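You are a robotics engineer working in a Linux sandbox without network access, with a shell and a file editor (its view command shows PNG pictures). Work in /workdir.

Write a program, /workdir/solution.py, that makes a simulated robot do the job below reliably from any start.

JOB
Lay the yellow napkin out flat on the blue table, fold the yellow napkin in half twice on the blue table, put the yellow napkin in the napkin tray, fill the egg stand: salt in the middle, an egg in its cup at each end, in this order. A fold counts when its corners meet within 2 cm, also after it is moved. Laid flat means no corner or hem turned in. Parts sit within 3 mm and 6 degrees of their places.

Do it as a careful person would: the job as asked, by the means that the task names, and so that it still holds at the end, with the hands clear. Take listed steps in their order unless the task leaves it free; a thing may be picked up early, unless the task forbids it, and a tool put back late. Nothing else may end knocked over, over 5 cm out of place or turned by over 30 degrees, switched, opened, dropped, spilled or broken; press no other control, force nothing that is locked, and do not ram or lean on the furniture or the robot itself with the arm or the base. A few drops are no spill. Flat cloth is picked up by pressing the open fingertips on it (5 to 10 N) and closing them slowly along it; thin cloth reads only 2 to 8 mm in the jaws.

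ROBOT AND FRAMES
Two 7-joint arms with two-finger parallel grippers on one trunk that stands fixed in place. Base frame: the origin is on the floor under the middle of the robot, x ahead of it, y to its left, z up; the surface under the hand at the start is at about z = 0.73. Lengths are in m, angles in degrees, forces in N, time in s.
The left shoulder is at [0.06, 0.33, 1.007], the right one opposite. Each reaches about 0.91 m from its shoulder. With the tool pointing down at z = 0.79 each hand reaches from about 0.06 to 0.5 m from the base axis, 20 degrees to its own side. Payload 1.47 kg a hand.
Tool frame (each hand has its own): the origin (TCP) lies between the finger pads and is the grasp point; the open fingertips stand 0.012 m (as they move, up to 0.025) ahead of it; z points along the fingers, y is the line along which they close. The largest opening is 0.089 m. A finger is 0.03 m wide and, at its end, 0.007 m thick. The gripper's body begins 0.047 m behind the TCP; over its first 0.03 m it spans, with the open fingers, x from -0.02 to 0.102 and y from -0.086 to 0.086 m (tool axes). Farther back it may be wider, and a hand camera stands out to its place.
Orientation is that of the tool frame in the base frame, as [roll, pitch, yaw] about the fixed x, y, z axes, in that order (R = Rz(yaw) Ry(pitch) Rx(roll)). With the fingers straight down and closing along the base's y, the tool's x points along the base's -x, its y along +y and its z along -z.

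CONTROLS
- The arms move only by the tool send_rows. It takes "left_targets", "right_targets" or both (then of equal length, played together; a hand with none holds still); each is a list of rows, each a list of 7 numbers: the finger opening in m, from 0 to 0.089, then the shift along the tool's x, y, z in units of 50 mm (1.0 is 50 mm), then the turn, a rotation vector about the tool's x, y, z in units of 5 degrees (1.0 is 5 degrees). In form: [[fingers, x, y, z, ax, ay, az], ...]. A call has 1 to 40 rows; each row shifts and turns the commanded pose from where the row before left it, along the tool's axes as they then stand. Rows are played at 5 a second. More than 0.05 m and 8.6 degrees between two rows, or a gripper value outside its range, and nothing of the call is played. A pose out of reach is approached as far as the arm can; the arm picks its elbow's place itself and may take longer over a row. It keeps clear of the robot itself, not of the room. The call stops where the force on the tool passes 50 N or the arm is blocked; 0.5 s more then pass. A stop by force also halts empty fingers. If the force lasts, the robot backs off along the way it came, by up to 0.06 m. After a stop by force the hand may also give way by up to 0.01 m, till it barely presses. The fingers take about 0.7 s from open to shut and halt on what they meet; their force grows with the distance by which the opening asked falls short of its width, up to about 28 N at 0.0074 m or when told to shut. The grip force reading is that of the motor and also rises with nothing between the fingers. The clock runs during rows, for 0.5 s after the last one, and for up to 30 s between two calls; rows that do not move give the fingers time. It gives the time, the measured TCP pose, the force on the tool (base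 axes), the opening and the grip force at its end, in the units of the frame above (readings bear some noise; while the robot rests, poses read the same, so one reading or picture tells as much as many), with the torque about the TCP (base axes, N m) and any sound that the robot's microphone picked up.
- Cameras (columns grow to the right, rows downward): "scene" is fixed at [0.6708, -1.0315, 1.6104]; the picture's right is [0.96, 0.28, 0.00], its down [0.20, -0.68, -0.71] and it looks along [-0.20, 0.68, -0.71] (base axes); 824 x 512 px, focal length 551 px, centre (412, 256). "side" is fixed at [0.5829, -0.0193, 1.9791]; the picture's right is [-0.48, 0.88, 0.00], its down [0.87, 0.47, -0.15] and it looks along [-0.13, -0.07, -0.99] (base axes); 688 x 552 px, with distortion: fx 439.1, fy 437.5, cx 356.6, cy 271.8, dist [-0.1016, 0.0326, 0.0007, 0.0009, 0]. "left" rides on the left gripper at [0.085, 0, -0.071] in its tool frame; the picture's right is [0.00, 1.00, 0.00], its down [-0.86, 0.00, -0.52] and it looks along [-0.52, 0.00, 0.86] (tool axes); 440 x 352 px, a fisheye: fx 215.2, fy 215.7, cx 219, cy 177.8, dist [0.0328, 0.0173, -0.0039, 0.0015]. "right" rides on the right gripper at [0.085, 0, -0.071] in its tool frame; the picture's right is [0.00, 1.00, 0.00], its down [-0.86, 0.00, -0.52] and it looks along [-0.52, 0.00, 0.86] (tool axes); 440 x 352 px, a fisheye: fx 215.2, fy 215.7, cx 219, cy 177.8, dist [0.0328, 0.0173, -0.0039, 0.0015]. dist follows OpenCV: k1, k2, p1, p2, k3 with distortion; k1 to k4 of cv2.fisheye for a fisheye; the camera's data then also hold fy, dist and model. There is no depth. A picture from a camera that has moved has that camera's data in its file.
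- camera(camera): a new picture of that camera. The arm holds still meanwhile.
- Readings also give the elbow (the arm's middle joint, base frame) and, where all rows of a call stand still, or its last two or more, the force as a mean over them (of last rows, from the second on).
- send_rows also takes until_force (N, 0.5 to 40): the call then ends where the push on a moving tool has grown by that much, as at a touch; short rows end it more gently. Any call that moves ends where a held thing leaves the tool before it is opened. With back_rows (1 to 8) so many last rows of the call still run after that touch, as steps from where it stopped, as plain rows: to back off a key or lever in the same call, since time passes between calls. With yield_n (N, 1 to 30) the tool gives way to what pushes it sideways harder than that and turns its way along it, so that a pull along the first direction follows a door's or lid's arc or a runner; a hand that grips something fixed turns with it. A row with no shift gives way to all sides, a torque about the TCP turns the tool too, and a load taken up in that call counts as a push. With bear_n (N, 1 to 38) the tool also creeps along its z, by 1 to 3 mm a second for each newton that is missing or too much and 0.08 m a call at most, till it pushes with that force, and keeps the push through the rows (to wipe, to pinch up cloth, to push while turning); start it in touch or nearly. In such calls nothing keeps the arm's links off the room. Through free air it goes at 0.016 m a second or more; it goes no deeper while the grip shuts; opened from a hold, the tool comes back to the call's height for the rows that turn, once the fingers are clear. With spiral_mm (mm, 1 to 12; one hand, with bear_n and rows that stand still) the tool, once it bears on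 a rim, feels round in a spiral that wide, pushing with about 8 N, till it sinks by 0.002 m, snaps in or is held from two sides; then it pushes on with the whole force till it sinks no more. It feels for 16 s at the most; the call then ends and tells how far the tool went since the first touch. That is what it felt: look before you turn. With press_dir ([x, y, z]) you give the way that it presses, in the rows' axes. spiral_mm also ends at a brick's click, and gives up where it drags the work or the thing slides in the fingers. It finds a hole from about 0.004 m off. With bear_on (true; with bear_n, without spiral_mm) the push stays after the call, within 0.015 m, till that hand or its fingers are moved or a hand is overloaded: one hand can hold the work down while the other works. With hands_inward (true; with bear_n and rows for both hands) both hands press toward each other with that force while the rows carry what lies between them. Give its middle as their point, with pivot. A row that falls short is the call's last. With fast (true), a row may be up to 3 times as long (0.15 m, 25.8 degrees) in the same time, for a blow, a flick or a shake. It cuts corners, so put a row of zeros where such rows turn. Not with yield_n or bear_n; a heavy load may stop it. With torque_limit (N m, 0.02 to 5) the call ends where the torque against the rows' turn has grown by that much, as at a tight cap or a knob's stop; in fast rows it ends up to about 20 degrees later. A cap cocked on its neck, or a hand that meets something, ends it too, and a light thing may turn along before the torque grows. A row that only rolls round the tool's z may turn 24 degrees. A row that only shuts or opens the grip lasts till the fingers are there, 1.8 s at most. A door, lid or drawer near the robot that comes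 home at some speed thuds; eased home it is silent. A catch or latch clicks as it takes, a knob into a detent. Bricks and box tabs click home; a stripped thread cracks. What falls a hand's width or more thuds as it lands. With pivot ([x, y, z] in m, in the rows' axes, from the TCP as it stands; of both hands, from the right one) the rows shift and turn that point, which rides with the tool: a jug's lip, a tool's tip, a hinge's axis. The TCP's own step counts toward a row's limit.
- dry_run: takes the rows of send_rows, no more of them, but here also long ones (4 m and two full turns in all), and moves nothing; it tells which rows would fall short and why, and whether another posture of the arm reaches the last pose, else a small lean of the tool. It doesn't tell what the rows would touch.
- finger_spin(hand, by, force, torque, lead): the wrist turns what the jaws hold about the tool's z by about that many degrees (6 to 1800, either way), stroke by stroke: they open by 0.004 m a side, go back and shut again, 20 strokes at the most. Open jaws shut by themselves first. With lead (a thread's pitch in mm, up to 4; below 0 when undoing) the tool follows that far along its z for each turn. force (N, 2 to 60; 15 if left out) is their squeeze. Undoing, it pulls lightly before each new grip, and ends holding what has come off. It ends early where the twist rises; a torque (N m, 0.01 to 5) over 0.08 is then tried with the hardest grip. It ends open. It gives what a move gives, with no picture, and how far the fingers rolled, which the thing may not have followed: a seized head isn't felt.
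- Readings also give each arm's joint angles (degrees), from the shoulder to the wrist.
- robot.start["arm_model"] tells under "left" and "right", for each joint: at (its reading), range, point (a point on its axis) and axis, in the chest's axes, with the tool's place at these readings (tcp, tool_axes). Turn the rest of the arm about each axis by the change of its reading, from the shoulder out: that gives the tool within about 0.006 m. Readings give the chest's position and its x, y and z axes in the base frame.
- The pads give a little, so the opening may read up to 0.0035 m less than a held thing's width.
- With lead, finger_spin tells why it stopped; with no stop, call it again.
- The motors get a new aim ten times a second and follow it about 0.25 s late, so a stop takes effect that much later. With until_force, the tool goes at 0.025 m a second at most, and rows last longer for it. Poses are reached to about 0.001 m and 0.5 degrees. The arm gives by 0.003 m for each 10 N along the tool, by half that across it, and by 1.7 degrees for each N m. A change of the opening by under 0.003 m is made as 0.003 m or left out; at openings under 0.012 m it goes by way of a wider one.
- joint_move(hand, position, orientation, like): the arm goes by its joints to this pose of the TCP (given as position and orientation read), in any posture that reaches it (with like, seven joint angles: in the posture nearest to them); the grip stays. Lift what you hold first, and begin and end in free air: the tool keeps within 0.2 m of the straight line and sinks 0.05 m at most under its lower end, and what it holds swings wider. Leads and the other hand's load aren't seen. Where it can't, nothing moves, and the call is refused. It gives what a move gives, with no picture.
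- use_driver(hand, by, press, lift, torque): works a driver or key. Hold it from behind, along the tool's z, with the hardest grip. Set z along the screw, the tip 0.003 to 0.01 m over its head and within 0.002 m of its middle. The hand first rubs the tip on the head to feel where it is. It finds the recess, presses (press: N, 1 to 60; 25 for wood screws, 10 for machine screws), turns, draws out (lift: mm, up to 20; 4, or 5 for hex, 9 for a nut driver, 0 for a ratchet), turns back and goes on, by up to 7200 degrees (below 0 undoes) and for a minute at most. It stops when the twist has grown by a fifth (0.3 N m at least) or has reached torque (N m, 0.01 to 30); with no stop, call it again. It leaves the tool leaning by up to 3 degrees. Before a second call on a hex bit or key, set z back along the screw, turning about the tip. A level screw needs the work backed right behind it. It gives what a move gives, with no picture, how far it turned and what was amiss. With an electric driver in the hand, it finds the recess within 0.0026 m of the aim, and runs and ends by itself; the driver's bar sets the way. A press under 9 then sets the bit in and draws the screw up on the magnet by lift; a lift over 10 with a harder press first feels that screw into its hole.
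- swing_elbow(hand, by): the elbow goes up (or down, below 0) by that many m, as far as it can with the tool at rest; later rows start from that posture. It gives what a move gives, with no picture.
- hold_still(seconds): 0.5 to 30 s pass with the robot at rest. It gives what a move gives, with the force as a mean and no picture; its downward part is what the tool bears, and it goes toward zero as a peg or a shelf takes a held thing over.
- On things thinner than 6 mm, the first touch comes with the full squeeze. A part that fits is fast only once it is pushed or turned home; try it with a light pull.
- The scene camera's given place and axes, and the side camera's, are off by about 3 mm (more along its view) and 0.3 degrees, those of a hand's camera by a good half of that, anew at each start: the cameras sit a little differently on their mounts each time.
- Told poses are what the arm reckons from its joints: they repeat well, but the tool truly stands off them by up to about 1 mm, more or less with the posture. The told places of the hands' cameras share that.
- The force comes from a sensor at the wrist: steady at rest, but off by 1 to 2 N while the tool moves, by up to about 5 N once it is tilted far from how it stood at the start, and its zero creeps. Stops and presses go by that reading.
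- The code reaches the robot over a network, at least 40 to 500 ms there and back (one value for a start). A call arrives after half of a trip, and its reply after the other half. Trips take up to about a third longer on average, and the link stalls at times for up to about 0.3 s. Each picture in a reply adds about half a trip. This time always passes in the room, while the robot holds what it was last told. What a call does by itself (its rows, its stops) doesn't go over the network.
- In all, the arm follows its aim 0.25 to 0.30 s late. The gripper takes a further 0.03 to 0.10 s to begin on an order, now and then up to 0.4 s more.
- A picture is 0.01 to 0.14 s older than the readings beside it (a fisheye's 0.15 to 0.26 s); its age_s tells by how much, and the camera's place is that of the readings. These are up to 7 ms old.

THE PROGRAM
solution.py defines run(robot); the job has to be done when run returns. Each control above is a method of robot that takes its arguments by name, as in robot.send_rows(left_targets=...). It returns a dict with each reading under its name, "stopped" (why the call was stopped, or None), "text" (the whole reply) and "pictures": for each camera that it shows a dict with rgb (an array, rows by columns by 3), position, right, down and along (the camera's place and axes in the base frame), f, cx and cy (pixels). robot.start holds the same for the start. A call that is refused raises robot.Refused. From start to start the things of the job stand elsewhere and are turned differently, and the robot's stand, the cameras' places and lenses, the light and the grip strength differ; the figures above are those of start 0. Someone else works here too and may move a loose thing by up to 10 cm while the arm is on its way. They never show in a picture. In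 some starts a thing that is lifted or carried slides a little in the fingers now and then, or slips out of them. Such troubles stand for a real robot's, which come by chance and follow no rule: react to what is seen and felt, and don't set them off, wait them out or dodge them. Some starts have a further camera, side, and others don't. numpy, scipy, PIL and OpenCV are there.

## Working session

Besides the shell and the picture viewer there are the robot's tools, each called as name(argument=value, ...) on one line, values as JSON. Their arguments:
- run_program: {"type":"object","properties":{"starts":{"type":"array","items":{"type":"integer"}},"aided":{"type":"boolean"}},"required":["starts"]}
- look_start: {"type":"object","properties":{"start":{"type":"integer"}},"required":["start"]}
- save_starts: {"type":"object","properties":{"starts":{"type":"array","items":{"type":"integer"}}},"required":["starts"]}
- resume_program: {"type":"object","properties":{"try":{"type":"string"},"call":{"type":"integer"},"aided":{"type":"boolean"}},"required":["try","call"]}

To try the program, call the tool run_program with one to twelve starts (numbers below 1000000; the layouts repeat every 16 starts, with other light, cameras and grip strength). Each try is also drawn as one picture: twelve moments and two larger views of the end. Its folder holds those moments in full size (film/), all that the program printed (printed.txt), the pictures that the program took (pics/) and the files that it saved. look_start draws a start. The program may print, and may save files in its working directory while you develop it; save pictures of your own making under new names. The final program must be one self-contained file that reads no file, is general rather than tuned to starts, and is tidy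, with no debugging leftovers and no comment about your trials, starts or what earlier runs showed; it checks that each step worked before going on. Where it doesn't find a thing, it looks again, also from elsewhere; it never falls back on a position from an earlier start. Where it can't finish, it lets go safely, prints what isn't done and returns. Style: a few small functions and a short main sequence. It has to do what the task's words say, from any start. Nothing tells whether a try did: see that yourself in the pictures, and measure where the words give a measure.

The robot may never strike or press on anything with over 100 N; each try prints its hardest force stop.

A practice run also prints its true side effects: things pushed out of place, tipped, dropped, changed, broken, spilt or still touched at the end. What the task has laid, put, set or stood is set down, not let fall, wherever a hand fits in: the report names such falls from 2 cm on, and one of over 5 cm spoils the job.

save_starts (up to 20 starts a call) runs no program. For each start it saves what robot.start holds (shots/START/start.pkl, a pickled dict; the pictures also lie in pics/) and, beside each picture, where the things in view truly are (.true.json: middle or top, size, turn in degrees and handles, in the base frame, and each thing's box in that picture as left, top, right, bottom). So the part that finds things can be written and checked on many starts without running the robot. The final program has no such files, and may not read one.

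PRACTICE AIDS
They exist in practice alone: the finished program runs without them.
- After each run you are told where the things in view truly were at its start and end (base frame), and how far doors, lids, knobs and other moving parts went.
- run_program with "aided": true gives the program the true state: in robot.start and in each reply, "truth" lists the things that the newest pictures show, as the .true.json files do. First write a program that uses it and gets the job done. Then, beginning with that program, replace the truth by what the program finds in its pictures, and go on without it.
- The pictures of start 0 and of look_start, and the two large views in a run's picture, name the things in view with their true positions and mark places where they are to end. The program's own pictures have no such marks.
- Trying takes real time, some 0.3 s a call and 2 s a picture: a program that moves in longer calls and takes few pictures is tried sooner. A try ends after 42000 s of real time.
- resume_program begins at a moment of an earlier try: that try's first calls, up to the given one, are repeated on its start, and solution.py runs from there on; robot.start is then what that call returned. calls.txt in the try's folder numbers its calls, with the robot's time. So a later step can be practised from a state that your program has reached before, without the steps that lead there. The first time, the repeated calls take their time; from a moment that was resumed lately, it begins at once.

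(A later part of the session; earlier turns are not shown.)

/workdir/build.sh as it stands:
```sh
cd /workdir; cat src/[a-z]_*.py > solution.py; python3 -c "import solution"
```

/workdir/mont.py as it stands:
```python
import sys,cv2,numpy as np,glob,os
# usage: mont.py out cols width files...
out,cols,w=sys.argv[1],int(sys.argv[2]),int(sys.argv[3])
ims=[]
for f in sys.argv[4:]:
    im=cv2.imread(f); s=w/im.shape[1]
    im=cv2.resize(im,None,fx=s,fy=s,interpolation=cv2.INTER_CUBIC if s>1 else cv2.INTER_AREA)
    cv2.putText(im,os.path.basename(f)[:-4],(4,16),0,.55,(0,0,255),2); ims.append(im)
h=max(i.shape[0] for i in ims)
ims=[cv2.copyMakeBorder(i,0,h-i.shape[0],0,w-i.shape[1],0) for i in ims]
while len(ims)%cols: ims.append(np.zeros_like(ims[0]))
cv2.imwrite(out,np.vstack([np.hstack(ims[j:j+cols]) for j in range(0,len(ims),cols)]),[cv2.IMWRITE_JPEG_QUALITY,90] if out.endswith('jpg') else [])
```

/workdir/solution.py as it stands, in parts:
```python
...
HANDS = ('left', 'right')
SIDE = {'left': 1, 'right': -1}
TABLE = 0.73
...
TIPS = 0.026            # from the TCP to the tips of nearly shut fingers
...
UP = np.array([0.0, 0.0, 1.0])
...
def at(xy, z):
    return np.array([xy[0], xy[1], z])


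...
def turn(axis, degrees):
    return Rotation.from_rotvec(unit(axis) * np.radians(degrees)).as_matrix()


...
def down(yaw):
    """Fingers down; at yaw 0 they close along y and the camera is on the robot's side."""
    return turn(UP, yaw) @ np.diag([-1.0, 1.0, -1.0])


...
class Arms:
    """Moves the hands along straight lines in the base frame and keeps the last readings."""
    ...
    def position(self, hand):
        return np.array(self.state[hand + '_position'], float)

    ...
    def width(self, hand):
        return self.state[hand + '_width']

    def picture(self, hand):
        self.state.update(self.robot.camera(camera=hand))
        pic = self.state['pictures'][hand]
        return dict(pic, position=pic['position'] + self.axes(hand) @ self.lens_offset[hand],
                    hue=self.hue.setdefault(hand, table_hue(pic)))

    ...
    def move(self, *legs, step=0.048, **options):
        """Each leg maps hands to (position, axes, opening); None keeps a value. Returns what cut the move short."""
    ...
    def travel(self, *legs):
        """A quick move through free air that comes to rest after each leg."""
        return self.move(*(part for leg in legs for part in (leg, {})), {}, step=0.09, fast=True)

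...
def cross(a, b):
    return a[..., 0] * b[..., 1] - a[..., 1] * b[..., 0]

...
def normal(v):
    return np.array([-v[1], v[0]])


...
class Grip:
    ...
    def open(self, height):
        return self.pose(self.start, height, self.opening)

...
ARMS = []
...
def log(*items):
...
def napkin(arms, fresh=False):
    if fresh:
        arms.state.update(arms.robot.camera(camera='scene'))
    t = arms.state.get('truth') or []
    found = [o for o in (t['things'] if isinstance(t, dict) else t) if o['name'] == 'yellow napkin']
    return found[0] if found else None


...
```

```bash
cd /workdir && cat src/h_fold.py src/y_debug.py src/z_main.py exp/e38.py
```

```text
# ---------------------------------------------------------------- sliding, folding and stowing

SHUT = 0.012            # the opening of fingers that press on the cloth


def swept(corners, goal, spin, bow=np.zeros(2)):
    """The places that these points pass as their middle goes to the goal, bowing aside, and they turn about it."""
    middle = corners.mean(0)
    return np.array([middle + share * (goal - middle) + np.sin(np.pi * share) * bow + (corners - middle) @ turn(UP, share * spin)[:2, :2].T
                     for share in np.linspace(0, 1, 7)])


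def slide(arms, table, outline, way, centre, spins):
    """Presses the napkin with both hands, brings it to this centre and turns it by one of the spins; gives that spin."""
    corners = outline.facing(-way)
    shift = (centre - corners.mean(0)) @ way
    for spin in spins:
        goal = centre + (max(0, table.front + 0.02 - swept(corners, centre, spin)[-1, :, 0].min()), 0)

        def clearance(bow):
            rims = np.concatenate([resample(stage, 60) for stage in swept(corners, goal, spin, bow)])
            return min(0.012, table.room(rims).min(), rims[:, 0].min() - table.front) - 0.05 * np.linalg.norm(bow)
        stages = swept(corners, goal, spin, max(np.mgrid[-0.09:0.04:0.03, -0.04:0.05:0.02].reshape(2, -1).T, key=clearance))
        depths = (0.4, 0.6)[::int(np.sign(spin))] if abs(spin) > 30 else (0.7 if shift > 0 else 0.2,) * 2
        weights = {h: np.array([(1 - depth) * side, (1 - depth) * (1 - side), depth * (1 - side), depth * side])
                   for h, depth, side in zip(HANDS, depths, (0.88, 0.12))}

        def pose(stage, height):
            spots = {h: weights[h] @ stages[stage] for h in HANDS}
            return {h: tips_at(xy, height, reaching(h, at(xy, TABLE + TIPS + height), 180 * SIDE[h] + spin * (stage / 6 - 0.5)), SHUT) for h, xy in spots.items()}
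        path = [pose(stage, 0) for stage in range(7)]
        if all(is_clear(table, leg) for leg in path) and arms.can(pose(0, 0.12), *path[::2]):
            log('SLIDE', spin, goal - corners.mean(0))
            if not (arms.travel(pose(0, 0.12)) or arms.move(pose(0, 0.02), {**pose(0, 0.004), 'step': 0.009})):
                arms.move({'rows': 6, **{h: () for h in HANDS}}, bear_n=4)
                sunk = {h: UP * (arms.position(h)[2] - path[0][h][0][2]) for h in HANDS}
                arms.move(*({h: (p + sunk[h], axes) for h, (p, axes, _) in leg.items()} for leg in path[1:]), step=0.015, bear_n=4)
            arms.move({'step': 0.015, **{h: (arms.position(h) + UP * 0.03,) for h in HANDS}}, {h: (arms.position(h) + UP * 0.11,) for h in HANDS})
            truth(arms, 'slid')
            return spin
    raise Failed('there is no room to slide the napkin')


def choose_lane(table, patch, width):
    """The point on the table's front edge and the yaw from which a strip of this width has the most room."""
    def merit(lane):
        y, yaw = lane
        strip = box((table.front, y) + 0.12 * heading(yaw), (0.24, width), yaw)
        return min(0.025, table.room(resample(strip, 80)).min()) - 0.05 * abs(y - patch.centre[1]) - 0.0003 * abs(yaw)
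    y, yaw = max(itertools.product(patch.centre[1] + np.linspace(-0.05, 0.05, 21), range(-12, 13, 4)), key=merit)
    return np.array([table.front, y]), yaw


def end_bars(table, corners, inset, bite):
    """The bars that hold the side between these two corners, the left one first; those with outward cameras lead."""
    along = unit(corners[1] - corners[0])
    sites = [Site(0, xy + SIDE[h] * inset * along, normal(along), 1.0, 1.0) for h, xy in zip(HANDS, corners)]
    pairs = itertools.product(*(grips_at(table, h, site, bite) for h, site in zip(HANDS, sites)))
    return [Bar([a, b]) for (_, a), (_, b) in pairs if min(abs(a.yaw), abs(b.yaw)) > 200]


def doubling(bar, edge, yaw, out):
    """Where the free end comes to lie, and the poses that hang it over the table's edge, drag it there and turn back."""
    hang, way, skew = CLOTH - bar.grips[0].bite, heading(yaw), bar.span / 2 * abs(np.sin(np.radians(yaw)))
    end, start = edge + (0.035 + skew) * way, edge - (out + skew) * way
    forth = [bar.pose(start, hang + 0.01, yaw), bar.pose(start, 0.18 if out > 0 else hang, yaw), bar.pose(end + 0.02 * way, 0.15 if out > 0 else hang - 0.04, yaw),
             bar.pose(end + (hang - 0.07) * way, 0.13, yaw, lean=TUNE['lean'])]
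    return end, forth + [bar.pose(end + ahead * way, height, yaw) for ahead, height in ((0.165, 0.125), (0.12, 0.1), (0.08, 0.065))]


def plan_fold(arms, table, outline, corners, lane, bite):
    """The inset from the corners, and the distance in front of the table, with which the arms can make a fold."""
    for inset, out in itertools.product((TUNE['inset'], 0.022), (0.04, 0.02, -0.02)):
        for bar in end_bars(table, corners, inset, bite):
            end, legs = doubling(bar, *lane, out)
            rising = lifting(bar, outline.middle, lane[0], lane[1], CLOTH - bite)
            if bar.can(arms, table, rising + legs + bar.laying(end + 0.015 * heading(lane[1]), lane[1], -heading(lane[1]), (), LOOSEN)):
                return bar, inset, out


def near_corners(arms, expected, way, width):
    """Both near corners, each seen by the hand beside it; None unless they are this far apart."""
    corners = [near_corner(arms, h, xy, way) for h, xy in zip(HANDS, expected)]
    log('corners', *corners, 'expected', np.array(expected))
    if all(xy is not None for xy in corners) and abs(np.linalg.norm(corners[0] - corners[1]) - width) < 0.02:
        return np.array(corners)


def fold(arms, table, patch, outline, way, bite, weights):
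    """Hangs the napkin from the side that this way leads from, lays its lower half down and the upper half back on it.

    The weights tell how much the left and the right corners count. Gives False if the hands cannot get at that side.
    """
    corners = outline.facing(-way)[:2]
    width = np.linalg.norm(corners[1] - corners[0])
    edge, yaw = lane = choose_lane(table, patch, width)
    plan = plan_fold(arms, table, outline, corners, lane, bite)
    if not plan or not approach(arms, patch, plan[0]):
        return False
    bar, inset, out = plan
    corners = near_corners(arms, corners, heading(bar.yaw), width)
    if corners is None:
        return True
    bar = next(iter(end_bars(table, corners, inset, bite)), bar)
    mark(outline, bar)
    log('FOLD', TUNE, 'inset', inset, 'out', out, 'lane', edge, yaw, 'span', bar.span)
    truth(arms, 'before')
    if pinch(arms, bar):
        return True
    (end, legs), offsets = doubling(bar, edge, yaw, out), np.array([1, -1]) * (bar.span / 2 + inset)
    arms.move(*lifting(bar, outline.middle, edge, yaw, CLOTH - bite)[:-1], legs[0], step=0.04)
    truth(arms, 'hung')
    for attempt in range(3):
        if len(holding(arms, HANDS)) == 2:
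            arms.move(*legs, {'rows': 2}, step=0.035)
        if len(holding(arms, HANDS)) < 2:
            lay_down(arms, table, patch, bar, False, False)
            return True
        expected = end + np.outer(offsets, heading(yaw + 90))
        lower = near_corners(arms, expected, heading(yaw), 2 * offsets[0])
        for h in HANDS:
            shot(arms, h, 'look' + h)
        truth(arms, 'look')
        if lower is not None:
            break
    lower = expected if lower is None else lower
    yaw = bearing(lower[0] - lower[1]) - 90
    reach = bite - (0.015 if bite < 0.03 else 0.022) + 0.6 * (TUNE['height'] - 0.005)
    middle = weights @ (lower - np.outer(offsets, heading(yaw + 90))) + reach * heading(yaw)
    log('aim', middle, yaw, reach)
    lay(arms, bar.laying(middle, yaw, -heading(yaw), ((0.02, 0.035 - TUNE['height']),), LOOSEN, TUNE['height'] - 0.005))
    truth(arms, 'released')
    return True


def fold_in_half(arms, table, patch, outline, folds, way, weights):
    """Adds a fold to so many, sliding the napkin within reach if need be; gives its outline then."""
    for attempt in range(4):
        if not fold(arms, table, patch, outline, way, (HEM_BITE, TUNE['bite'])[folds], np.array(weights)):
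            a, b, c, d = outline.facing(-way)
            skew = wrapped(bearing(a + d - b - c) - 90 - patch.yaw)
            way = heading(bearing(way) + slide(arms, table, outline, way, patch.point(0.01, 0), [-skew, 0]))
        outline = view_napkin(arms, table, patch.centre)
        if not outline.is_folded(folds):
            break
    return outline


def towing(table, start, yaw, end, way):
    """Curves that tow the napkin from the start to the end so that it comes to lie this way: (cost, places, its yaws)."""
    t = np.linspace(0, 1, 25)[:, None]
    for lead, swing, run in itertools.product((0.06, 0.12, 0.2, 0.3), (-60, -30, 0, 30, 60), (0.1, 0.2, 0.3, 0.4)):
        path = (1 - t) ** 3 * start + 3 * t * (1 - t) * ((1 - t) * (start + lead * heading(yaw + swing)) + t * (end - run * way)) + t ** 3 * end
        yaws, sharpest = [yaw], 0
        for step in np.diff(path, axis=0):
            sharpest = max(sharpest, abs(wrapped(bearing(step) - yaws[-1])))
            yaws.append(yaws[-1] + np.degrees(cross(heading(yaws[-1]), step) / 0.135))
        astray = max(0, table.front + 0.08 - path[:, 0].min()) + 0.3 * max(0, path[:, 0].max() - 0.7)
        yield abs(wrapped(yaws[-1] - bearing(way))) + max(0, sharpest - 60) + 0.2 * sharpest + 1000 * astray, path, yaws


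def stow(arms, table, patch, outline, closed):
    """Raises the folded napkin by the corner from which all its layers hang, and tows it over the tray's rim."""
    corners, bite, tray = outline.quadrangle(), 0.04, table.one('tray')
    corner, ahead = corners[np.argmax(corners @ closed)], CLOTH / 4 * np.sqrt(2) - bite + 0.008
    site = Site(0, outline.nearest(corner), unit(corners.mean(0) - corner), 1.0, 1.0)
    ways = [heading(tray.yaw + 45 + 90 * k) for k in range(4)]
    tows = [tow for way in ways for tow in towing(table, site.xy + bite * site.inward, bearing(-site.inward), tray.xy + ahead * way, way)]
    choices = [(path, yaws, Bar([grip], yaws[0])) for _, path, yaws in sorted(tows, key=lambda tow: tow[0])[:60] for _, grip in grips_at(table, 'right', site, bite)]
    for path, yaws, bar in [c for c in choices if all(map(c[2].can_turn, c[1], c[0]))][:16]:
        gone = np.r_[0, np.cumsum(np.linalg.norm(np.diff(path, axis=0), axis=1))]
        heights = np.minimum(0.09, np.minimum(0.03 + 1.5 * gone, 0.013 + 0.9 * (gone[-1] - gone)))
        legs = [bar.pose(*stage) for stage in zip(path[1:-1], heights[1:], yaws[1:])] + bar.laying(path[-1], yaws[-1], heading(yaws[-1]), (), LOOSEN, 0.008)
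        if bar.can(arms, table, legs[:-5:2] + legs[-5:]):
            mark(outline, bar)
            log('STOW', 'tray', tray.xy, tray.yaw, 'turn', yaws[-1] - yaws[0], 'final', wrapped(yaws[-1] - tray.yaw) % 90)
            if approach(arms, patch, bar) and is_unmoved(arms, 'right', outline, bar.middle) and not pinch(arms, bar):
                truth(arms, 'lifted')
                arms.move(*legs[:-6], step=0.025)
                lay(arms, legs[-6:])
                truth(arms, 'stowed')
            return
    raise Failed('there is no room to lay the napkin in the tray')

# ---- debugging
ARMS = []
NOTES = [0]
RNG = []
LAST = []


def log(*items):
    def short(v):
        if isinstance(v, (float, np.floating)):
            return f'{v:.3f}'
        if isinstance(v, np.ndarray):
            return str(np.round(v, 4).tolist())
        if isinstance(v, dict) and 'own_corners' in v:
            return f"own={v['own_corners']} top={v['top_z']} open={v['lies_open']}"
        return v.split('; the commanded')[0][:200] if isinstance(v, str) else str(v)
    with open('log.txt', 'a') as f:
        f.write(f"{ARMS[0].state['time']:6.1f} " + ' '.join(short(v) for v in items) + '\n')


def napkin(arms, fresh=False):
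    if fresh:
        arms.state.update(arms.robot.camera(camera='scene'))
    t = arms.state.get('truth') or []
    found = [o for o in (t['things'] if isinstance(t, dict) else t) if o['name'] == 'yellow napkin']
    return found[0] if found else None


SCENES = [(.67, -1.03), (.76, -1.04), (.48, .76), (.62, .54), (.76, .59), (.15, -.87), (.75, -.92), (.71, .47), (.5, 1.14), (.01, .42), (.7, .74), (.63, 1.24), (.72, -.97), (.72, -.93), (.61, .96), (.76, .96)]


def layout():
    return int(np.linalg.norm(np.array(SCENES) - ARMS[0].robot.start['pictures']['scene']['position'][:2], axis=1).argmin())


def retune():
    k = [0, 1, 2, 3, 4, 5, 6, 7, 9, 10, 14, 15, 8, 11, 12, 13].index(layout())
    TUNE.update(height=(0.005, 0.018)[k % 2], lean=(0, 40)[k // 2 % 2], inset=(0.015, 0.009)[(k // 4 + k // 2) % 2], bite=(0.034, 0.04, 0.046)[k % 3])


def truth(arms, tag):
    n = napkin(arms, True)
    if n:
        c = np.array(n['own_corners'])
        log('TRUTH', tag, 'apart', round(1000 * spatial.distance.pdist(c).max()), n)
        return c


def shot(arms, hand, tag):
    NOTES[0] += 1
    im = cv2.resize(arms.picture(hand)['rgb'][20:290, 70:370, ::-1], None, fx=2, fy=2, interpolation=cv2.INTER_CUBIC)
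    cv2.imwrite(f'shot_{NOTES[0]:02d}_{tag}.png', im)


def mark(o, bar):
    name, im, px = LAST
    for g in bar.grips:
        cv2.arrowedLine(im, px(g.start - g.site.inward * g.opening / 2), px(g.start + g.site.inward * g.opening / 2), (0, 0, 255) if g.hand == 'right' else (255, 0, 0), 3, tipLength=.3)
    cv2.putText(im, str(list(TUNE.values())), (5, 478), 0, .8, (0, 0, 0), 2)
    cv2.imwrite(name, im)


def peek(arms, hands, tag):
    NOTES[0] += 1
    crops = [arms.picture(h)['rgb'][140:290, 145:295, ::-1] for h in hands]
    im = cv2.resize(np.hstack(crops + [np.zeros_like(crops[0])] * (2 - len(crops))), None, fx=2, fy=2, interpolation=cv2.INTER_CUBIC)
    cv2.putText(im, f"{arms.state['time']:.0f} {tag} {[round(arms.width(h) * 1000, 1) for h in hands]}", (5, 290), 0, .8, (0, 255, 0), 2)
    cv2.imwrite(f'peek_{NOTES[0]:02d}_{tag}.png', im)


def note(arms, o):
    pic = o.view.pic
    view = Overhead(pic, o.view.xy.mean((0, 1)), 0.26)
    im = np.ascontiguousarray(cv2.remap(pic['rgb'], view.uv, None, cv2.INTER_CUBIC)[::-1, ::-1, ::-1])
    px = lambda p: tuple(int(round(x)) for x in (np.array(im.shape[1::-1]) - 1 - (np.asarray(p[:2]) - view.origin)[::-1] / view.cell))
    for i in o.tips:
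        if o.corner(i) > 0:
            cv2.putText(im, f'{o.corner(i):.1f}', px(o.rim[i]), 0, .7, (255, 255, 255), 2)
    n = napkin(arms, True)
    for p in n['own_corners'] if n else []:
        cv2.drawMarker(im, px(p), (0, 255, 0), 0, 12, 2)
    cv2.putText(im, f"t={arms.state['time']:.0f} a={o.spread:.2f}", (5, 510), 0, 1, (0, 0, 0), 2)
    NOTES[0] += 1
    cv2.imwrite(f'nap_{NOTES[0]:02d}.png', im)
    LAST[:] = f'nap_{NOTES[0]:02d}.png', im, px
    log('view', NOTES[0], o.spread, np.round(o.sides(), 3), np.round(o.blunt() * 1000), n)
    log('quad', o.quadrangle())
    log('joints', *(np.round(arms.state[h + '_joint angles']).astype(int) for h in HANDS))


def note_things(arms, view, found, merit):
    pic = [p for p in arms.state['pictures'].values()][-1]
    im = np.ascontiguousarray(cv2.remap(pic['rgb'], view.uv, None, cv2.INTER_CUBIC)[..., ::-1])
    names = {'cup': 'egg cup', 'egg': 'boiled egg', 'salt': 'salt shaker', 'holder': 'pulp egg holder', 'stand': 'egg stand', 'tray': 'tray'}
    NOTES[0] += 1
    for t in found:
        cv2.polylines(im, [np.round((view.silhouette(t.body()) - view.origin) / view.cell * 8).astype(np.int32)[:, ::-1]], True, (0, 0, 255), 1, cv2.LINE_AA, 3)
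        T = arms.state.get('truth') or []
        T = [o.get('centre', o.get('top')) for o in (T['things'] if isinstance(T, dict) else T) if o['name'] == names[t.kind]]
        error = min((t.xy - c[:2] for c in T), key=np.linalg.norm) * 1000 if T else None
        log('seen', NOTES[0], t.kind, t.xy, t.foot, 'lying' if t.lying else '', round(t.yaw), merit, 'err', None if error is None else np.round(error, 1))
    cv2.imwrite(f'thing_{NOTES[0]:02d}.png', im[::-1, ::-1])


def seated(arms):
    T = arms.state.get('truth') or []
    T = T['things'] if isinstance(T, dict) else T
    stand = [o['centre'] for o in T if o['name'] == 'egg stand']
    if not stand:
        return 'no stand in truth'
    rel = lambda o: np.round((np.array(o['centre']) - stand[0]) * 1000).astype(int).tolist()[:2]
    return ' '.join(f"{o['name'].split()[-1]}{rel(o)}z{o['foot_top_z'][0]}t{o['tilt']}".replace(' ', '') for o in T
                    if o['name'] in ('egg cup', 'boiled egg', 'salt shaker') and abs(rel(o)[0]) < 40)


def run(robot):
    arms = Arms(robot)
    ARMS.append(arms)
    try:
        table = Table(arms)
        patch = choose_patch(table)
        retune()
        log('PATCH', patch.centre, patch.yaw, 'front', table.front, 'tray', table.one('tray').xy, table.one('tray').yaw, TUNE)
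        calibrate(arms, table)
        clear_patch(arms, table, patch)
        calibrate_right(arms, view_napkin(arms, table, patch.centre).middle)
        outline = lay_flat(arms, table, patch, view_napkin(arms, table, patch.centre))
        log('FLAT')
        outline = fold_in_half(arms, table, patch, outline, 0, patch.away, (0.5, 0.5))
        log('HALF', outline.is_folded(1))
        if not 0.4 < outline.spread < 0.62:
            return
        spin = slide(arms, table, outline, patch.away, patch.centre, (-85, -75, 75, -60, 60))
        side = int(np.sign(spin))
        outline = view_napkin(arms, table, patch.centre)
        outline = fold_in_half(arms, table, patch, outline, 1, heading(patch.yaw + spin - 90 * side), (0.0, 1.0)[::side])
        log('QUARTER', outline.is_folded(2))
        if not 0.2 < outline.spread < 0.35:
            return
        for attempt in range(2):
            table.survey(arms, {'right': ['tray']})
            stow(arms, table, patch, outline, np.array([1, side]))
            outline = view_napkin(arms, table, (table.one('tray').xy + outline.middle) / 2)
            log('IN TRAY', table.one('tray').gap(outline.rim).max())
            if table.one('tray').gap(outline.middle) < 0:
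                break
        if arms.state['time'] < 330:
            fill_stand(arms, table)
            truth(arms, 'end')
    except Exception:
        import traceback
        log(*traceback.format_exc().split('\n')[-6:])


def press(arms, table, outline, way):
    a, b = outline.facing(way)[1::-1]
    along, length = unit(a - b), np.linalg.norm(a - b)
    middle, span, yaw = (a + b) / 2 - 0.004 * normal(-along), max(length / 2, 0.118), bearing(along) - 90
    reach = length / 2 - 0.016 - span / 2
    shifts = np.linspace(reach, -reach, 5) if length > 0.25 else (reach, -reach, -span / 2 + 0.012)

    def pose(shift, height):
        spots = {h: middle + (shift + SIDE[h] * span / 2) * along for h in HANDS}
        return {h: tips_at(xy, height, reaching(h, at(xy, TABLE + TIPS), 270 * SIDE[h] + yaw), 0.0) for h, xy in spots.items()}
    arms.travel(pose(shifts[0], 0.12))
    arms.move(pose(shifts[0], 0.03))
    for shift in shifts:
        arms.move(pose(shift, 0.028), {**pose(shift, -0.0025), 'step': 0.011}, {'rows': 1})
        log('pressed', np.array([arms.state[h + '_force'] for h in HANDS]))
        truth(arms, 'dab')
        arms.move(pose(shift, 0.028))
    arms.move(pose(shifts[-1], 0.12))
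    truth(arms, 'pressed')


def run(robot):
    arms = Arms(robot)
    ARMS.append(arms)
    try:
        arms.lens_offset = {'left': np.array([0.8, 0.34, 0]) / 1000, 'right': np.array([-2, 0.125, 0]) / 1000}
        TUNE.update(height=0.018, lean=0, inset=0.009, bite=0.046)
        table = Table(arms)
        patch = Patch((0.489, -0.042), -12)
        outline = view_napkin(arms, table, patch.centre)
        log('FLAT')
        press(arms, table, outline, patch.away)
        outline = view_napkin(arms, table, patch.centre)
        log('HALF')
        spin = slide(arms, table, outline, patch.away, patch.centre, (-85, -75, 75, -60, 60))
        side = int(np.sign(spin))
        outline = view_napkin(arms, table, patch.centre)
        outline = fold_in_half(arms, table, patch, outline, 1, heading(patch.yaw + spin - 90 * side), (0.0, 1.0)[::side])
        log('QUARTER', outline.is_folded(2))
        press(arms, table, outline, heading(0))
        outline = view_napkin(arms, table, patch.centre)
        log('IN')
    except Exception:
        import traceback
        log(*traceback.format_exc().split('\n')[-6:])
```

```bash
cd /workdir && sh build.sh && python3 mont.py v/m.jpg 4 1800 runs/038_start53/nap_01.png runs/038_start53/nap_02.png runs/038_start53/nap_03.png runs/038_start53/peek_04_lift.png runs/038_start53/shot_05_lookleft.png runs/038_start53/shot_06_lookright.png runs/038_start53/nap_08.png runs/038_start53/nap_09.png; cat runs/038_start53/log.txt | cut -c1-230
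```

```text
 234.4 view 1 0.516 [0.336, 0.165, 0.341, 0.167] [2.0, 4.0, 3.0, 2.0] own=[[0.314, -0.191, 0.735], [0.32, -0.189, 0.731], [0.318, 0.141, 0.733], [0.306, 0.132, 0.741]] top=0.744 open=0.5
 234.4 quad [[0.305, 0.1444], [0.3106, -0.192], [0.476, -0.192], [0.4718, 0.1488]]
 234.4 joints [27, -30, -11, 129, -5, 81, 108] [51, 5, -21, 93, 2, 82, 120]
 234.4 FLAT
 239.1 STOP stopped in row 5 (right hand): the force on the tool passed its limit at 50 N (the readings are from after the stop)
 239.1 pressed [[-0.1, -0.5, 0.5], [0.0, -0.3, 0.9]]
 239.1 TRUTH dab apart 333 own=[[0.316, -0.192, 0.735], [0.321, -0.189, 0.731], [0.317, 0.141, 0.733], [0.307, 0.133, 0.74]] top=0.744 open=0.5
 241.7 pressed [[0.3, 0.1, 4.7], [-0.6, 0.0, 5.5]]
 241.7 TRUTH dab apart 334 own=[[0.319, -0.193, 0.734], [0.326, -0.19, 0.731], [0.317, 0.141, 0.733], [0.31, 0.132, 0.742]] top=0.747 open=0.5
 244.5 pressed [[0.1, -0.3, 3.9], [-0.8, 0.3, 6.7]]
 244.5 TRUTH dab apart 335 own=[[0.321, -0.194, 0.734], [0.33, -0.191, 0.731], [0.317, 0.141, 0.733], [0.31, 0.131, 0.742]] top=0.749 open=0.5
 247.3 pressed [[0.0, -1.0, 4.1], [0.4, 0.5, 3.9]]
 247.3 TRUTH dab apart 336 own=[[0.325, -0.195, 0.734], [0.338, -0.194, 0.731], [0.317, 0.141, 0.733], [0.311, 0.131, 0.742]] top=0.742 open=0.5
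 250.0 pressed [[-0.2, -0.5, 3.9], [-1.0, 0.0, 6.2]]
 250.0 TRUTH dab apart 336 own=[[0.326, -0.195, 0.734], [0.339, -0.194, 0.731], [0.317, 0.141, 0.733], [0.311, 0.131, 0.742]] top=0.742 open=0.5
 252.2 TRUTH pressed apart 336 own=[[0.325, -0.195, 0.734], [0.339, -0.194, 0.731], [0.316, 0.141, 0.733], [0.311, 0.13, 0.742]] top=0.742 open=0.5
 254.1 view 2 0.516 [0.341, 0.167, 0.329, 0.169] [1.0, 6.0, 1.0, 2.0] own=[[0.325, -0.195, 0.734], [0.339, -0.194, 0.731], [0.316, 0.141, 0.733], [0.311, 0.13, 0.742]] top=0.742 open=0.5
 254.1 quad [[0.3064, 0.1424], [0.319, -0.1979], [0.4849, -0.1822], [0.4758, 0.147]]
 254.1 joints [28, -30, -12, 129, -6, 81, 109] [48, 5, -18, 93, 2, 82, 120]
 254.1 HALF
 254.1 SLIDE -85 [0.0925, -0.0193]
 267.2 TRUTH slid apart 333 own=[[0.311, 0.01, 0.734], [0.312, -0.001, 0.731], [0.64, 0.057, 0.731], [0.632, 0.059, 0.742]] top=0.743 open=0.5
 269.8 view 3 0.509 [0.167, 0.33, 0.166, 0.339] [6.0, 1.0, 2.0, 1.0] own=[[0.311, 0.01, 0.734], [0.312, -0.001, 0.731], [0.64, 0.057, 0.731], [0.632, 0.059, 0.742]] top=0.743 open=0.5
 269.8 quad [[0.3047, 0.0168], [0.3366, -0.1473], [0.6635, -0.1023], [0.6406, 0.0617]]
 269.8 joints [15, -30, -2, 130, -1, 80, 104] [62, 5, -33, 93, 3, 82, 119]
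 272.2 corners [0.3086, 0.0074] [0.3383, -0.151] expected [[0.3047, 0.0168], [0.3366, -0.1473]]
 272.2 FOLD {'height': 0.018, 'lean': 0, 'inset': 0.009, 'bite': 0.046} inset 0.009 out 0.040 lane [0.274, -0.042] 0 span 0.143
 272.2 TRUTH before apart 333 own=[[0.311, 0.01, 0.734], [0.312, -0.001, 0.731], [0.64, 0.057, 0.731], [0.632, 0.059, 0.742]] top=0.743 open=0.5
 280.0 pinch [('l', [0.355, 0.007], 281, [0.0, 0.0]), ('r', [0.382, -0.134], -259, [0.0, 0.0])] [0.0059, 0.0027] [0.002, 0.0027]
 283.4 TRUTH hung apart 338 own=[[0.234, 0.04, 1.051], [0.233, 0.005, 1.03], [0.207, 0.0, 0.716], [0.234, 0.037, 0.737]] top=1.051 open=0.06
 288.6 corners [0.3275, 0.0256] [0.323, -0.1436] expected [[0.309, 0.0386], [0.309, -0.1226]]
 288.6 TRUTH look apart 122 own=[[0.39, 0.039, 0.824], [0.39, 0.004, 0.803], [0.313, -0.004, 0.739], [0.336, 0.032, 0.731]] top=0.824 open=0.27
 288.6 aim [0.3571, -0.0558] -1.524 0.032
 291.0 tips [[0.3589, 0.0168, 0.7476], [0.355, -0.1273, 0.7487]] [0.002, 0.0027]
 291.0 TRUTH laid apart 67 own=[[0.359, 0.026, 0.775], [0.358, -0.009, 0.754], [0.313, -0.004, 0.736], [0.335, 0.032, 0.731]] top=0.775 open=0.26
 294.5 TRUTH released apart 44 own=[[0.31, 0.023, 0.738], [0.331, -0.011, 0.733], [0.313, -0.003, 0.731], [0.333, 0.033, 0.731]] top=0.764 open=0.27
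 296.4 view 8 0.269 [0.182, 0.158, 0.178, 0.172] [11.0, 3.0, 13.0, 1.0] own=[[0.31, 0.023, 0.738], [0.331, -0.011, 0.733], [0.313, -0.003, 0.731], [0.333, 0.033, 0.731]] top=0.764 open=0.27
 296.4 quad [[0.3084, 0.0331], [0.3254, -0.1481], [0.4829, -0.1412], [0.4805, 0.0368]]
 296.4 joints [8, -29, 4, 129, 2, 81, 101] [60, 6, -30, 93, 3, 83, 119]
 296.4 QUARTER True
 301.4 pressed [[-0.5, -0.1, 6.5], [0.2, 0.9, 6.8]]
 301.4 TRUTH dab apart 45 own=[[0.312, 0.023, 0.737], [0.333, -0.012, 0.733], [0.315, -0.004, 0.731], [0.336, 0.033, 0.731]] top=0.759 open=0.27
 304.1 pressed [[-0.6, 0.6, 7.7], [-0.5, 0.1, 6.5]]
 304.1 TRUTH dab apart 44 own=[[0.314, 0.024, 0.737], [0.335, -0.011, 0.733], [0.317, -0.003, 0.731], [0.338, 0.033, 0.731]] top=0.758 open=0.27
 306.9 pressed [[-1.4, 0.7, 7.5], [1.1, -0.3, 1.7]]
 306.9 TRUTH dab apart 44 own=[[0.316, 0.023, 0.737], [0.337, -0.011, 0.733], [0.319, -0.003, 0.731], [0.34, 0.033, 0.731]] top=0.758 open=0.27
 310.7 TRUTH pressed apart 44 own=[[0.316, 0.023, 0.737], [0.337, -0.011, 0.733], [0.318, -0.003, 0.731], [0.339, 0.033, 0.731]] top=0.758 open=0.27
 312.9 view 9 0.269 [0.183, 0.16, 0.177, 0.17] [10.0, 4.0, 11.0, 0.0] own=[[0.316, 0.023, 0.737], [0.337, -0.011, 0.733], [0.318, -0.003, 0.731], [0.339, 0.033, 0.731]] top=0.758 open=0.27
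 312.9 quad [[0.3154, 0.033], [0.3281, -0.1494], [0.488, -0.1441], [0.4857, 0.033]]
 312.9 joints [8, -30, 4, 129, 2, 81, 101] [59, 5, -29, 93, 2, 82, 119]
 312.9 IN
```

View /workdir/v/m.jpg

```text
read_image /workdir/v/m.jpg failed: ret.returncode=1, ret.stderr=b'convert: the picture is 7200x3600 pixels; each side may be at most 4096\n'
```

```bash
cd /workdir && cat mont.py; python3 mont.py v/m.jpg 4 450 runs/038_start53/nap_01.png runs/038_start53/nap_02.png runs/038_start53/nap_03.png runs/038_start53/peek_04_lift.png runs/038_start53/shot_05_lookleft.png runs/038_start53/shot_06_lookright.png runs/038_start53/nap_08.png runs/038_start53/nap_09.png
```

```text
import sys,cv2,numpy as np,glob,os
# usage: mont.py out cols width files...
out,cols,w=sys.argv[1],int(sys.argv[2]),int(sys.argv[3])
ims=[]
for f in sys.argv[4:]:
    im=cv2.imread(f); s=w/im.shape[1]
    im=cv2.resize(im,None,fx=s,fy=s,interpolation=cv2.INTER_CUBIC if s>1 else cv2.INTER_AREA)
    cv2.putText(im,os.path.basename(f)[:-4],(4,16),0,.55,(0,0,255),2); ims.append(im)
h=max(i.shape[0] for i in ims)
ims=[cv2.copyMakeBorder(i,0,h-i.shape[0],0,w-i.shape[1],0) for i in ims]
while len(ims)%cols: ims.append(np.zeros_like(ims[0]))
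cv2.imwrite(out,np.vstack([np.hstack(ims[j:j+cols]) for j in range(0,len(ims),cols)]),[cv2.IMWRITE_JPEG_QUALITY,90] if out.endswith('jpg') else [])
```

View /workdir/v/m.jpg

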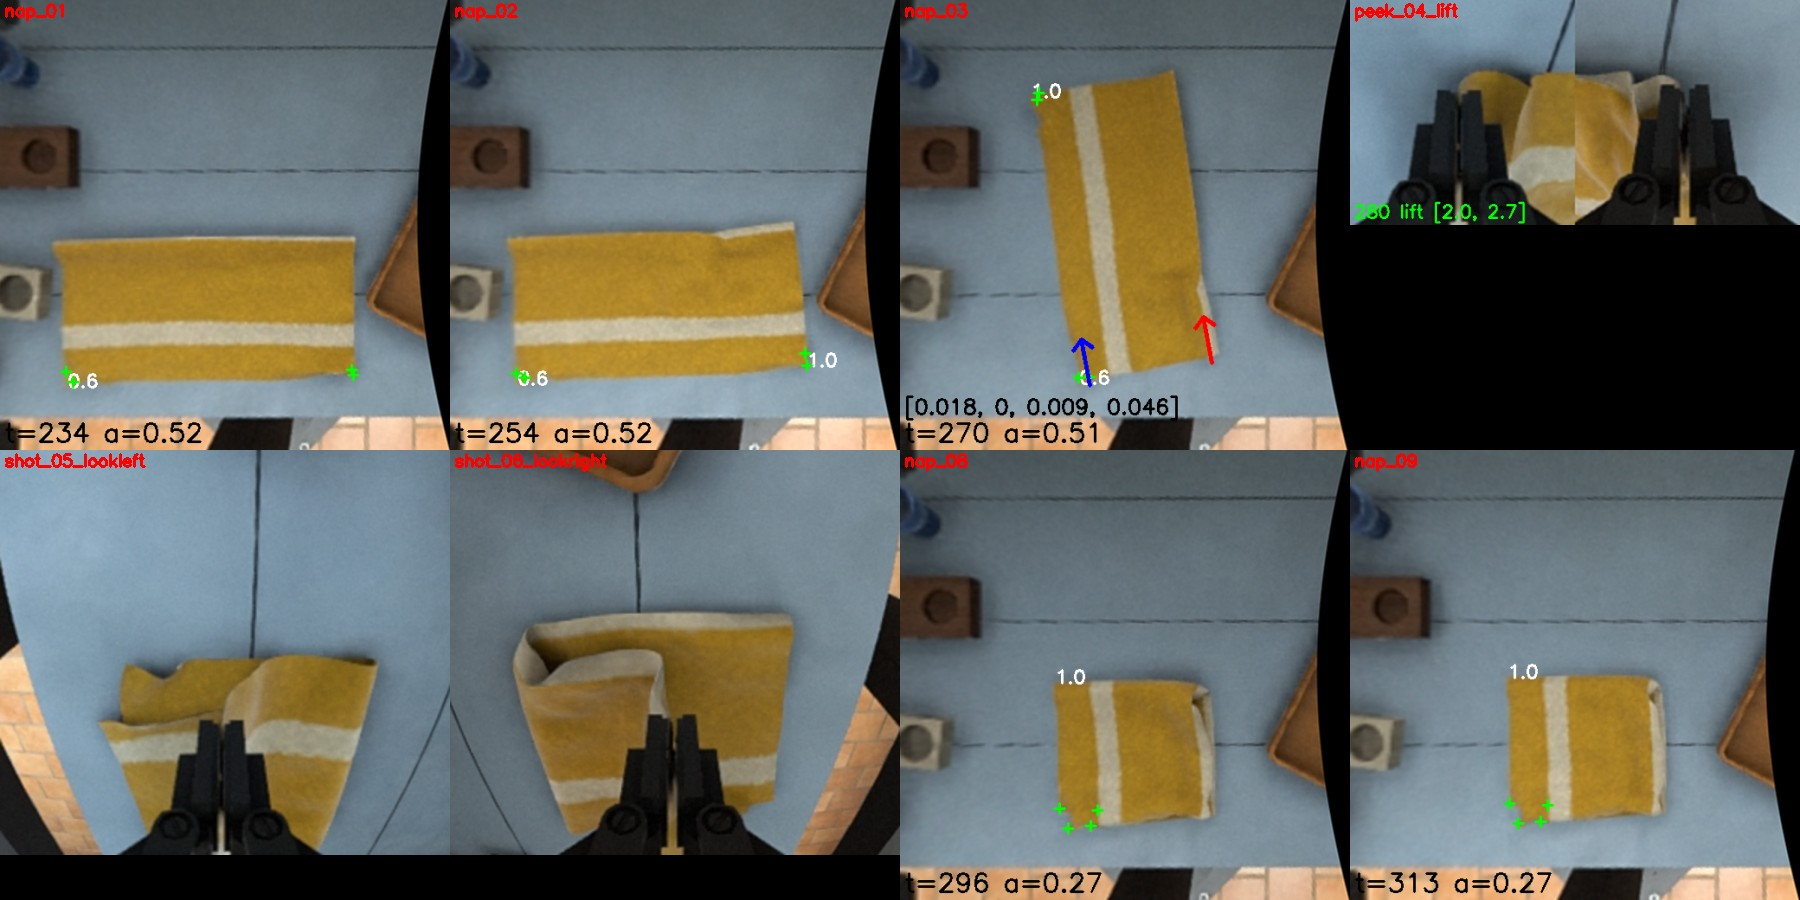

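```bash
cd /workdir && cat x.sh && cat > exp/lib4.py <<'EOF'


def tilted(site, inward, yaw, bite, opening, drop, height=0.0):
    """Inner finger's face a bite inside the site, the outer tip lower than the inner by drop."""
    axes = turn(at(normal(inward), 0), -np.degrees(np.arctan2(drop, opening + 0.007))) @ down(yaw)
    y = axes[:, 1] * np.sign(axes[:2, 1] @ inward)
    return at(site + bite * inward, TABLE + height) - TIPS * axes[:, 2] - y * opening / 2, axes, opening


def snap(arms, tag, film):
    for h in HANDS:
        im = cv2.resize(arms.picture(h)['rgb'][130:270, 130:310, ::-1], None, fx=2.5, fy=2.5, interpolation=cv2.INTER_CUBIC)
        cv2.putText(im, f"{tag} w={arms.width(h) * 1000:.1f}", (5, 340), 0, .8, (0, 255, 0), 2)
        film[h].append(im)
    cv2.imwrite('stages.png', np.vstack([np.hstack(film[h]) for h in HANDS]))


def loads(arms, P):
    out = []
    for h in HANDS:
        f, t = np.array(arms.state[h + '_force']), np.array(arms.state[h + '_torque'])
        inward = at(P[h]['inward'], 0)
        lever = -(t - np.cross(TIPS * arms.axes(h)[:, 2], f)) @ np.cross(UP, inward) / max(f[2], 0.5)
        tip = arms.position(h) + TIPS * arms.axes(h)[:, 2]
        out.append(f"{h[0]} fz={f[2]:.1f} fin={f @ inward:.1f} at={lever * 1000:.0f} half={arms.width(h) * 500 + 3.5:.0f} z={(tip[2] - TABLE) * 1000:.1f}")
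    log('LOAD', *out)


def corners_mm(arms, tag):
    n = napkin(arms, True)
    log(tag, np.round((np.array(n['own_corners']) - [0, 0, TABLE]) * 1000).astype(int).tolist())


def trial(arms, P, force=10, stages=(0.66, 0.33, 0.0), pace=0.005):
    film = {h: [] for h in HANDS}
    pose = lambda h, share, height=0.0: tilted(P[h]['site'], P[h]['inward'], P[h]['yaw'], P[h]['bite'], share * (P[h]['bite'] + P[h]['margin']), P[h]['drop'] * min(1, share * 4), height)
    arms.travel({h: pose(h, 1, 0.10) for h in HANDS})
    arms.move({h: pose(h, 1, 0.02) for h in HANDS}, {**{h: pose(h, 1, 0.005) for h in HANDS}, 'step': 0.009})
    corners_mm(arms, 'before')
    arms.move({'rows': 6, **{h: () for h in HANDS}}, bear_n=force)
    loads(arms, P)
    snap(arms, 'down', film)
    last = 1.0
    for share in stages:
        count = max(1, round((last - share) * max(P[h]['bite'] + P[h]['margin'] for h in HANDS) / pace))
        base = {h: arms.position(h) - pose(h, last)[0] for h in HANDS}
        arms.move(*({h: (pose(h, s)[0] + base[h] * UP, *pose(h, s)[1:]) for h in HANDS} for s in np.linspace(last, share, count + 1)[1:]), bear_n=force)
        last = share
        loads(arms, P)
        corners_mm(arms, f'{share}')
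        snap(arms, f'{share}', film)
    arms.move({h: (arms.position(h) + at(P[h]['inward'] * 0.02, 0.045),) for h in HANDS}, step=0.012)
    corners_mm(arms, 'lifted')
    log('tips', [np.round((arms.position(h) + TIPS * arms.axes(h)[:, 2] - UP * TABLE) * 1000).tolist() for h in HANDS], [arms.width(h) for h in HANDS])
    snap(arms, 'up', film)


def ends(left, right):
    P = {'left': dict(site=np.array([0.333, 0.143]), inward=np.array([0, -1.0]), yaw=0, bite=0.046, margin=0.008, drop=0.0),
         'right': dict(site=np.array([0.335, -0.192]), inward=np.array([0, 1.0]), yaw=0, bite=0.046, margin=0.008, drop=0.0)}
    P['left'].update(left), P['right'].update(right)
    return P


def start(robot):
    arms = Arms(robot)
    ARMS.append(arms)
    arms.travel({h: ((0.36, 0.2 * SIDE[h], 0.95), down(0), 0.054) for h in HANDS})
    return arms
EOF
cat > exp/e39.py <<'EOF'


def run(robot):
    trial(start(robot), ends(dict(drop=0.0), dict(drop=0.002)))
EOF
python3 - <<'EOF'
import numpy as np
src=open('/workdir/solution.py').read()+open('/workdir/exp/lib4.py').read()
exec(src)
for inward in ([0,1.],[0,-1.],[1.,0]):
    inward=np.array(inward)
    p,a,o=tilted(np.array([.3,0]),inward,0 if inward[1] else 270,.046,.054,.002)
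    y=a[:,1]*np.sign(a[:2,1]@inward)
    print(np.round(p+TIPS*a[:,2]+y*o/2,4),np.round(p+TIPS*a[:,2]-y*o/2,4))
EOF
sh x.sh exp/lib4.py exp/e39.py
```

```text
cat src/[a-y]_*.py "$@" > solution.py; python3 -c "import solution"
[0.3   0.046 0.73 ] [ 0.3    -0.008   0.7282]
[ 0.3   -0.046  0.73 ] [0.3    0.008  0.7282]
[0.346 0.    0.73 ] [0.292  0.     0.7282]
```

resume_program(try="037_start53", call=152, aided=true)

```text
start 53: the program ran to its end; ended at 241 s after 23 calls; force stops 0; side effects: es napkin is still touched; picture: runs/039_start53/film.png
truly, at the start (base frame, m): yellow napkin middle [0.441, -0.096, 0.751], its own corners [[0.516, -0.093, 0.731], [0.486, -0.186, 0.731], [0.426, -0.164, 0.731], [0.433, 0.031, 0.731]], 21% lying open; blue table top [0.551, -0.115, 0.73], turned -90.0 degrees; tray top [0.452, -0.367, 0.736], turned -117.0 degrees; egg cup middle [0.428, 0.334, 0.753], turned -98.0 degrees; boiled egg middle [0.327, 0.326, 0.758], turned 25.0 degrees; egg cup middle [0.352, 0.102, 0.753], turned 173.0 degrees; boiled egg middle [0.328, 0.242, 0.75], turned -71.0 degrees; salt shaker middle [0.49, 0.053, 0.76], turned 147.0 degrees; pulp egg holder middle [0.419, 0.221, 0.74], turned -97.0 degrees; egg stand middle [0.565, 0.22, 0.74], turned -90.0 degrees; napkin tray middle [0.452, -0.367, 0.744], turned -117.0 degrees
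truly, at the end (base frame, m): yellow napkin middle [0.387, -0.022, 0.745], its own corners [[0.31, -0.13, 0.795], [0.321, -0.126, 0.775], [0.316, 0.079, 0.775], [0.306, 0.079, 0.788]], 38% lying open; blue table top [0.551, -0.115, 0.73], turned -90.0 degrees; tray top [0.452, -0.367, 0.736], turned -117.0 degrees; egg cup middle [0.428, 0.334, 0.753], turned -98.0 degrees; boiled egg middle [0.327, 0.326, 0.758], turned 25.0 degrees; egg cup middle [0.665, 0.187, 0.753], turned 173.0 degrees; boiled egg middle [0.328, 0.242, 0.75], turned -71.0 degrees; salt shaker middle [0.664, 0.277, 0.76], turned 147.0 degrees; pulp egg holder middle [0.419, 0.221, 0.74], turned -97.0 degrees; napkin tray middle [0.452, -0.367, 0.744], turned -117.0 degrees; egg stand middle [0.565, 0.22, 0.74], turned -90.0 degrees
truly, parts that move: radio tuning knob turns from 0 (shut) to 270 (open) degrees: 0 at the start, 0 to 0 on the way, 0 at the end
```

```bash
cd /workdir && d=$(ls -d runs/* | tail -1) && echo $d && cat $d/log.txt && cp $d/stages.png v/m.png
```

```text
runs/039_start53
 231.1 before [[313, -192, 5], [320, -189, 1], [318, 141, 3], [306, 132, 11]]
 233.1 LOAD l fz=7.5 fin=1.8 at=14 half=31 z=-3.2 r fz=8.1 fin=-0.1 at=-19 half=31 z=-3.0
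 234.8 LOAD l fz=10.2 fin=1.4 at=5 half=22 z=-1.6 r fz=9.9 fin=-5.5 at=-13 half=21 z=-0.6
 234.8 0.66 [[311, -183, 20], [322, -182, 1], [320, 130, 3], [310, 127, 14]]
 236.7 LOAD l fz=12.7 fin=-1.1 at=5 half=13 z=-0.6 r fz=8.2 fin=-4.6 at=-16 half=12 z=0.3
 236.7 0.33 [[311, -170, 22], [322, -159, 2], [319, 114, 2], [309, 114, 17]]
 238.6 LOAD l fz=8.7 fin=-0.5 at=-4 half=5 z=0.2 r fz=8.2 fin=-2.1 at=13 half=6 z=0.4
 238.6 0.0 [[311, -155, 23], [320, -146, 2], [317, 98, 3], [307, 98, 17]]
 240.7 lifted [[309, -130, 65], [321, -126, 45], [316, 79, 45], [306, 79, 58]]
 240.7 tips [[331.0, 79.0, 42.0], [334.0, -125.0, 43.0]] [0.0023, 0.0023]
```

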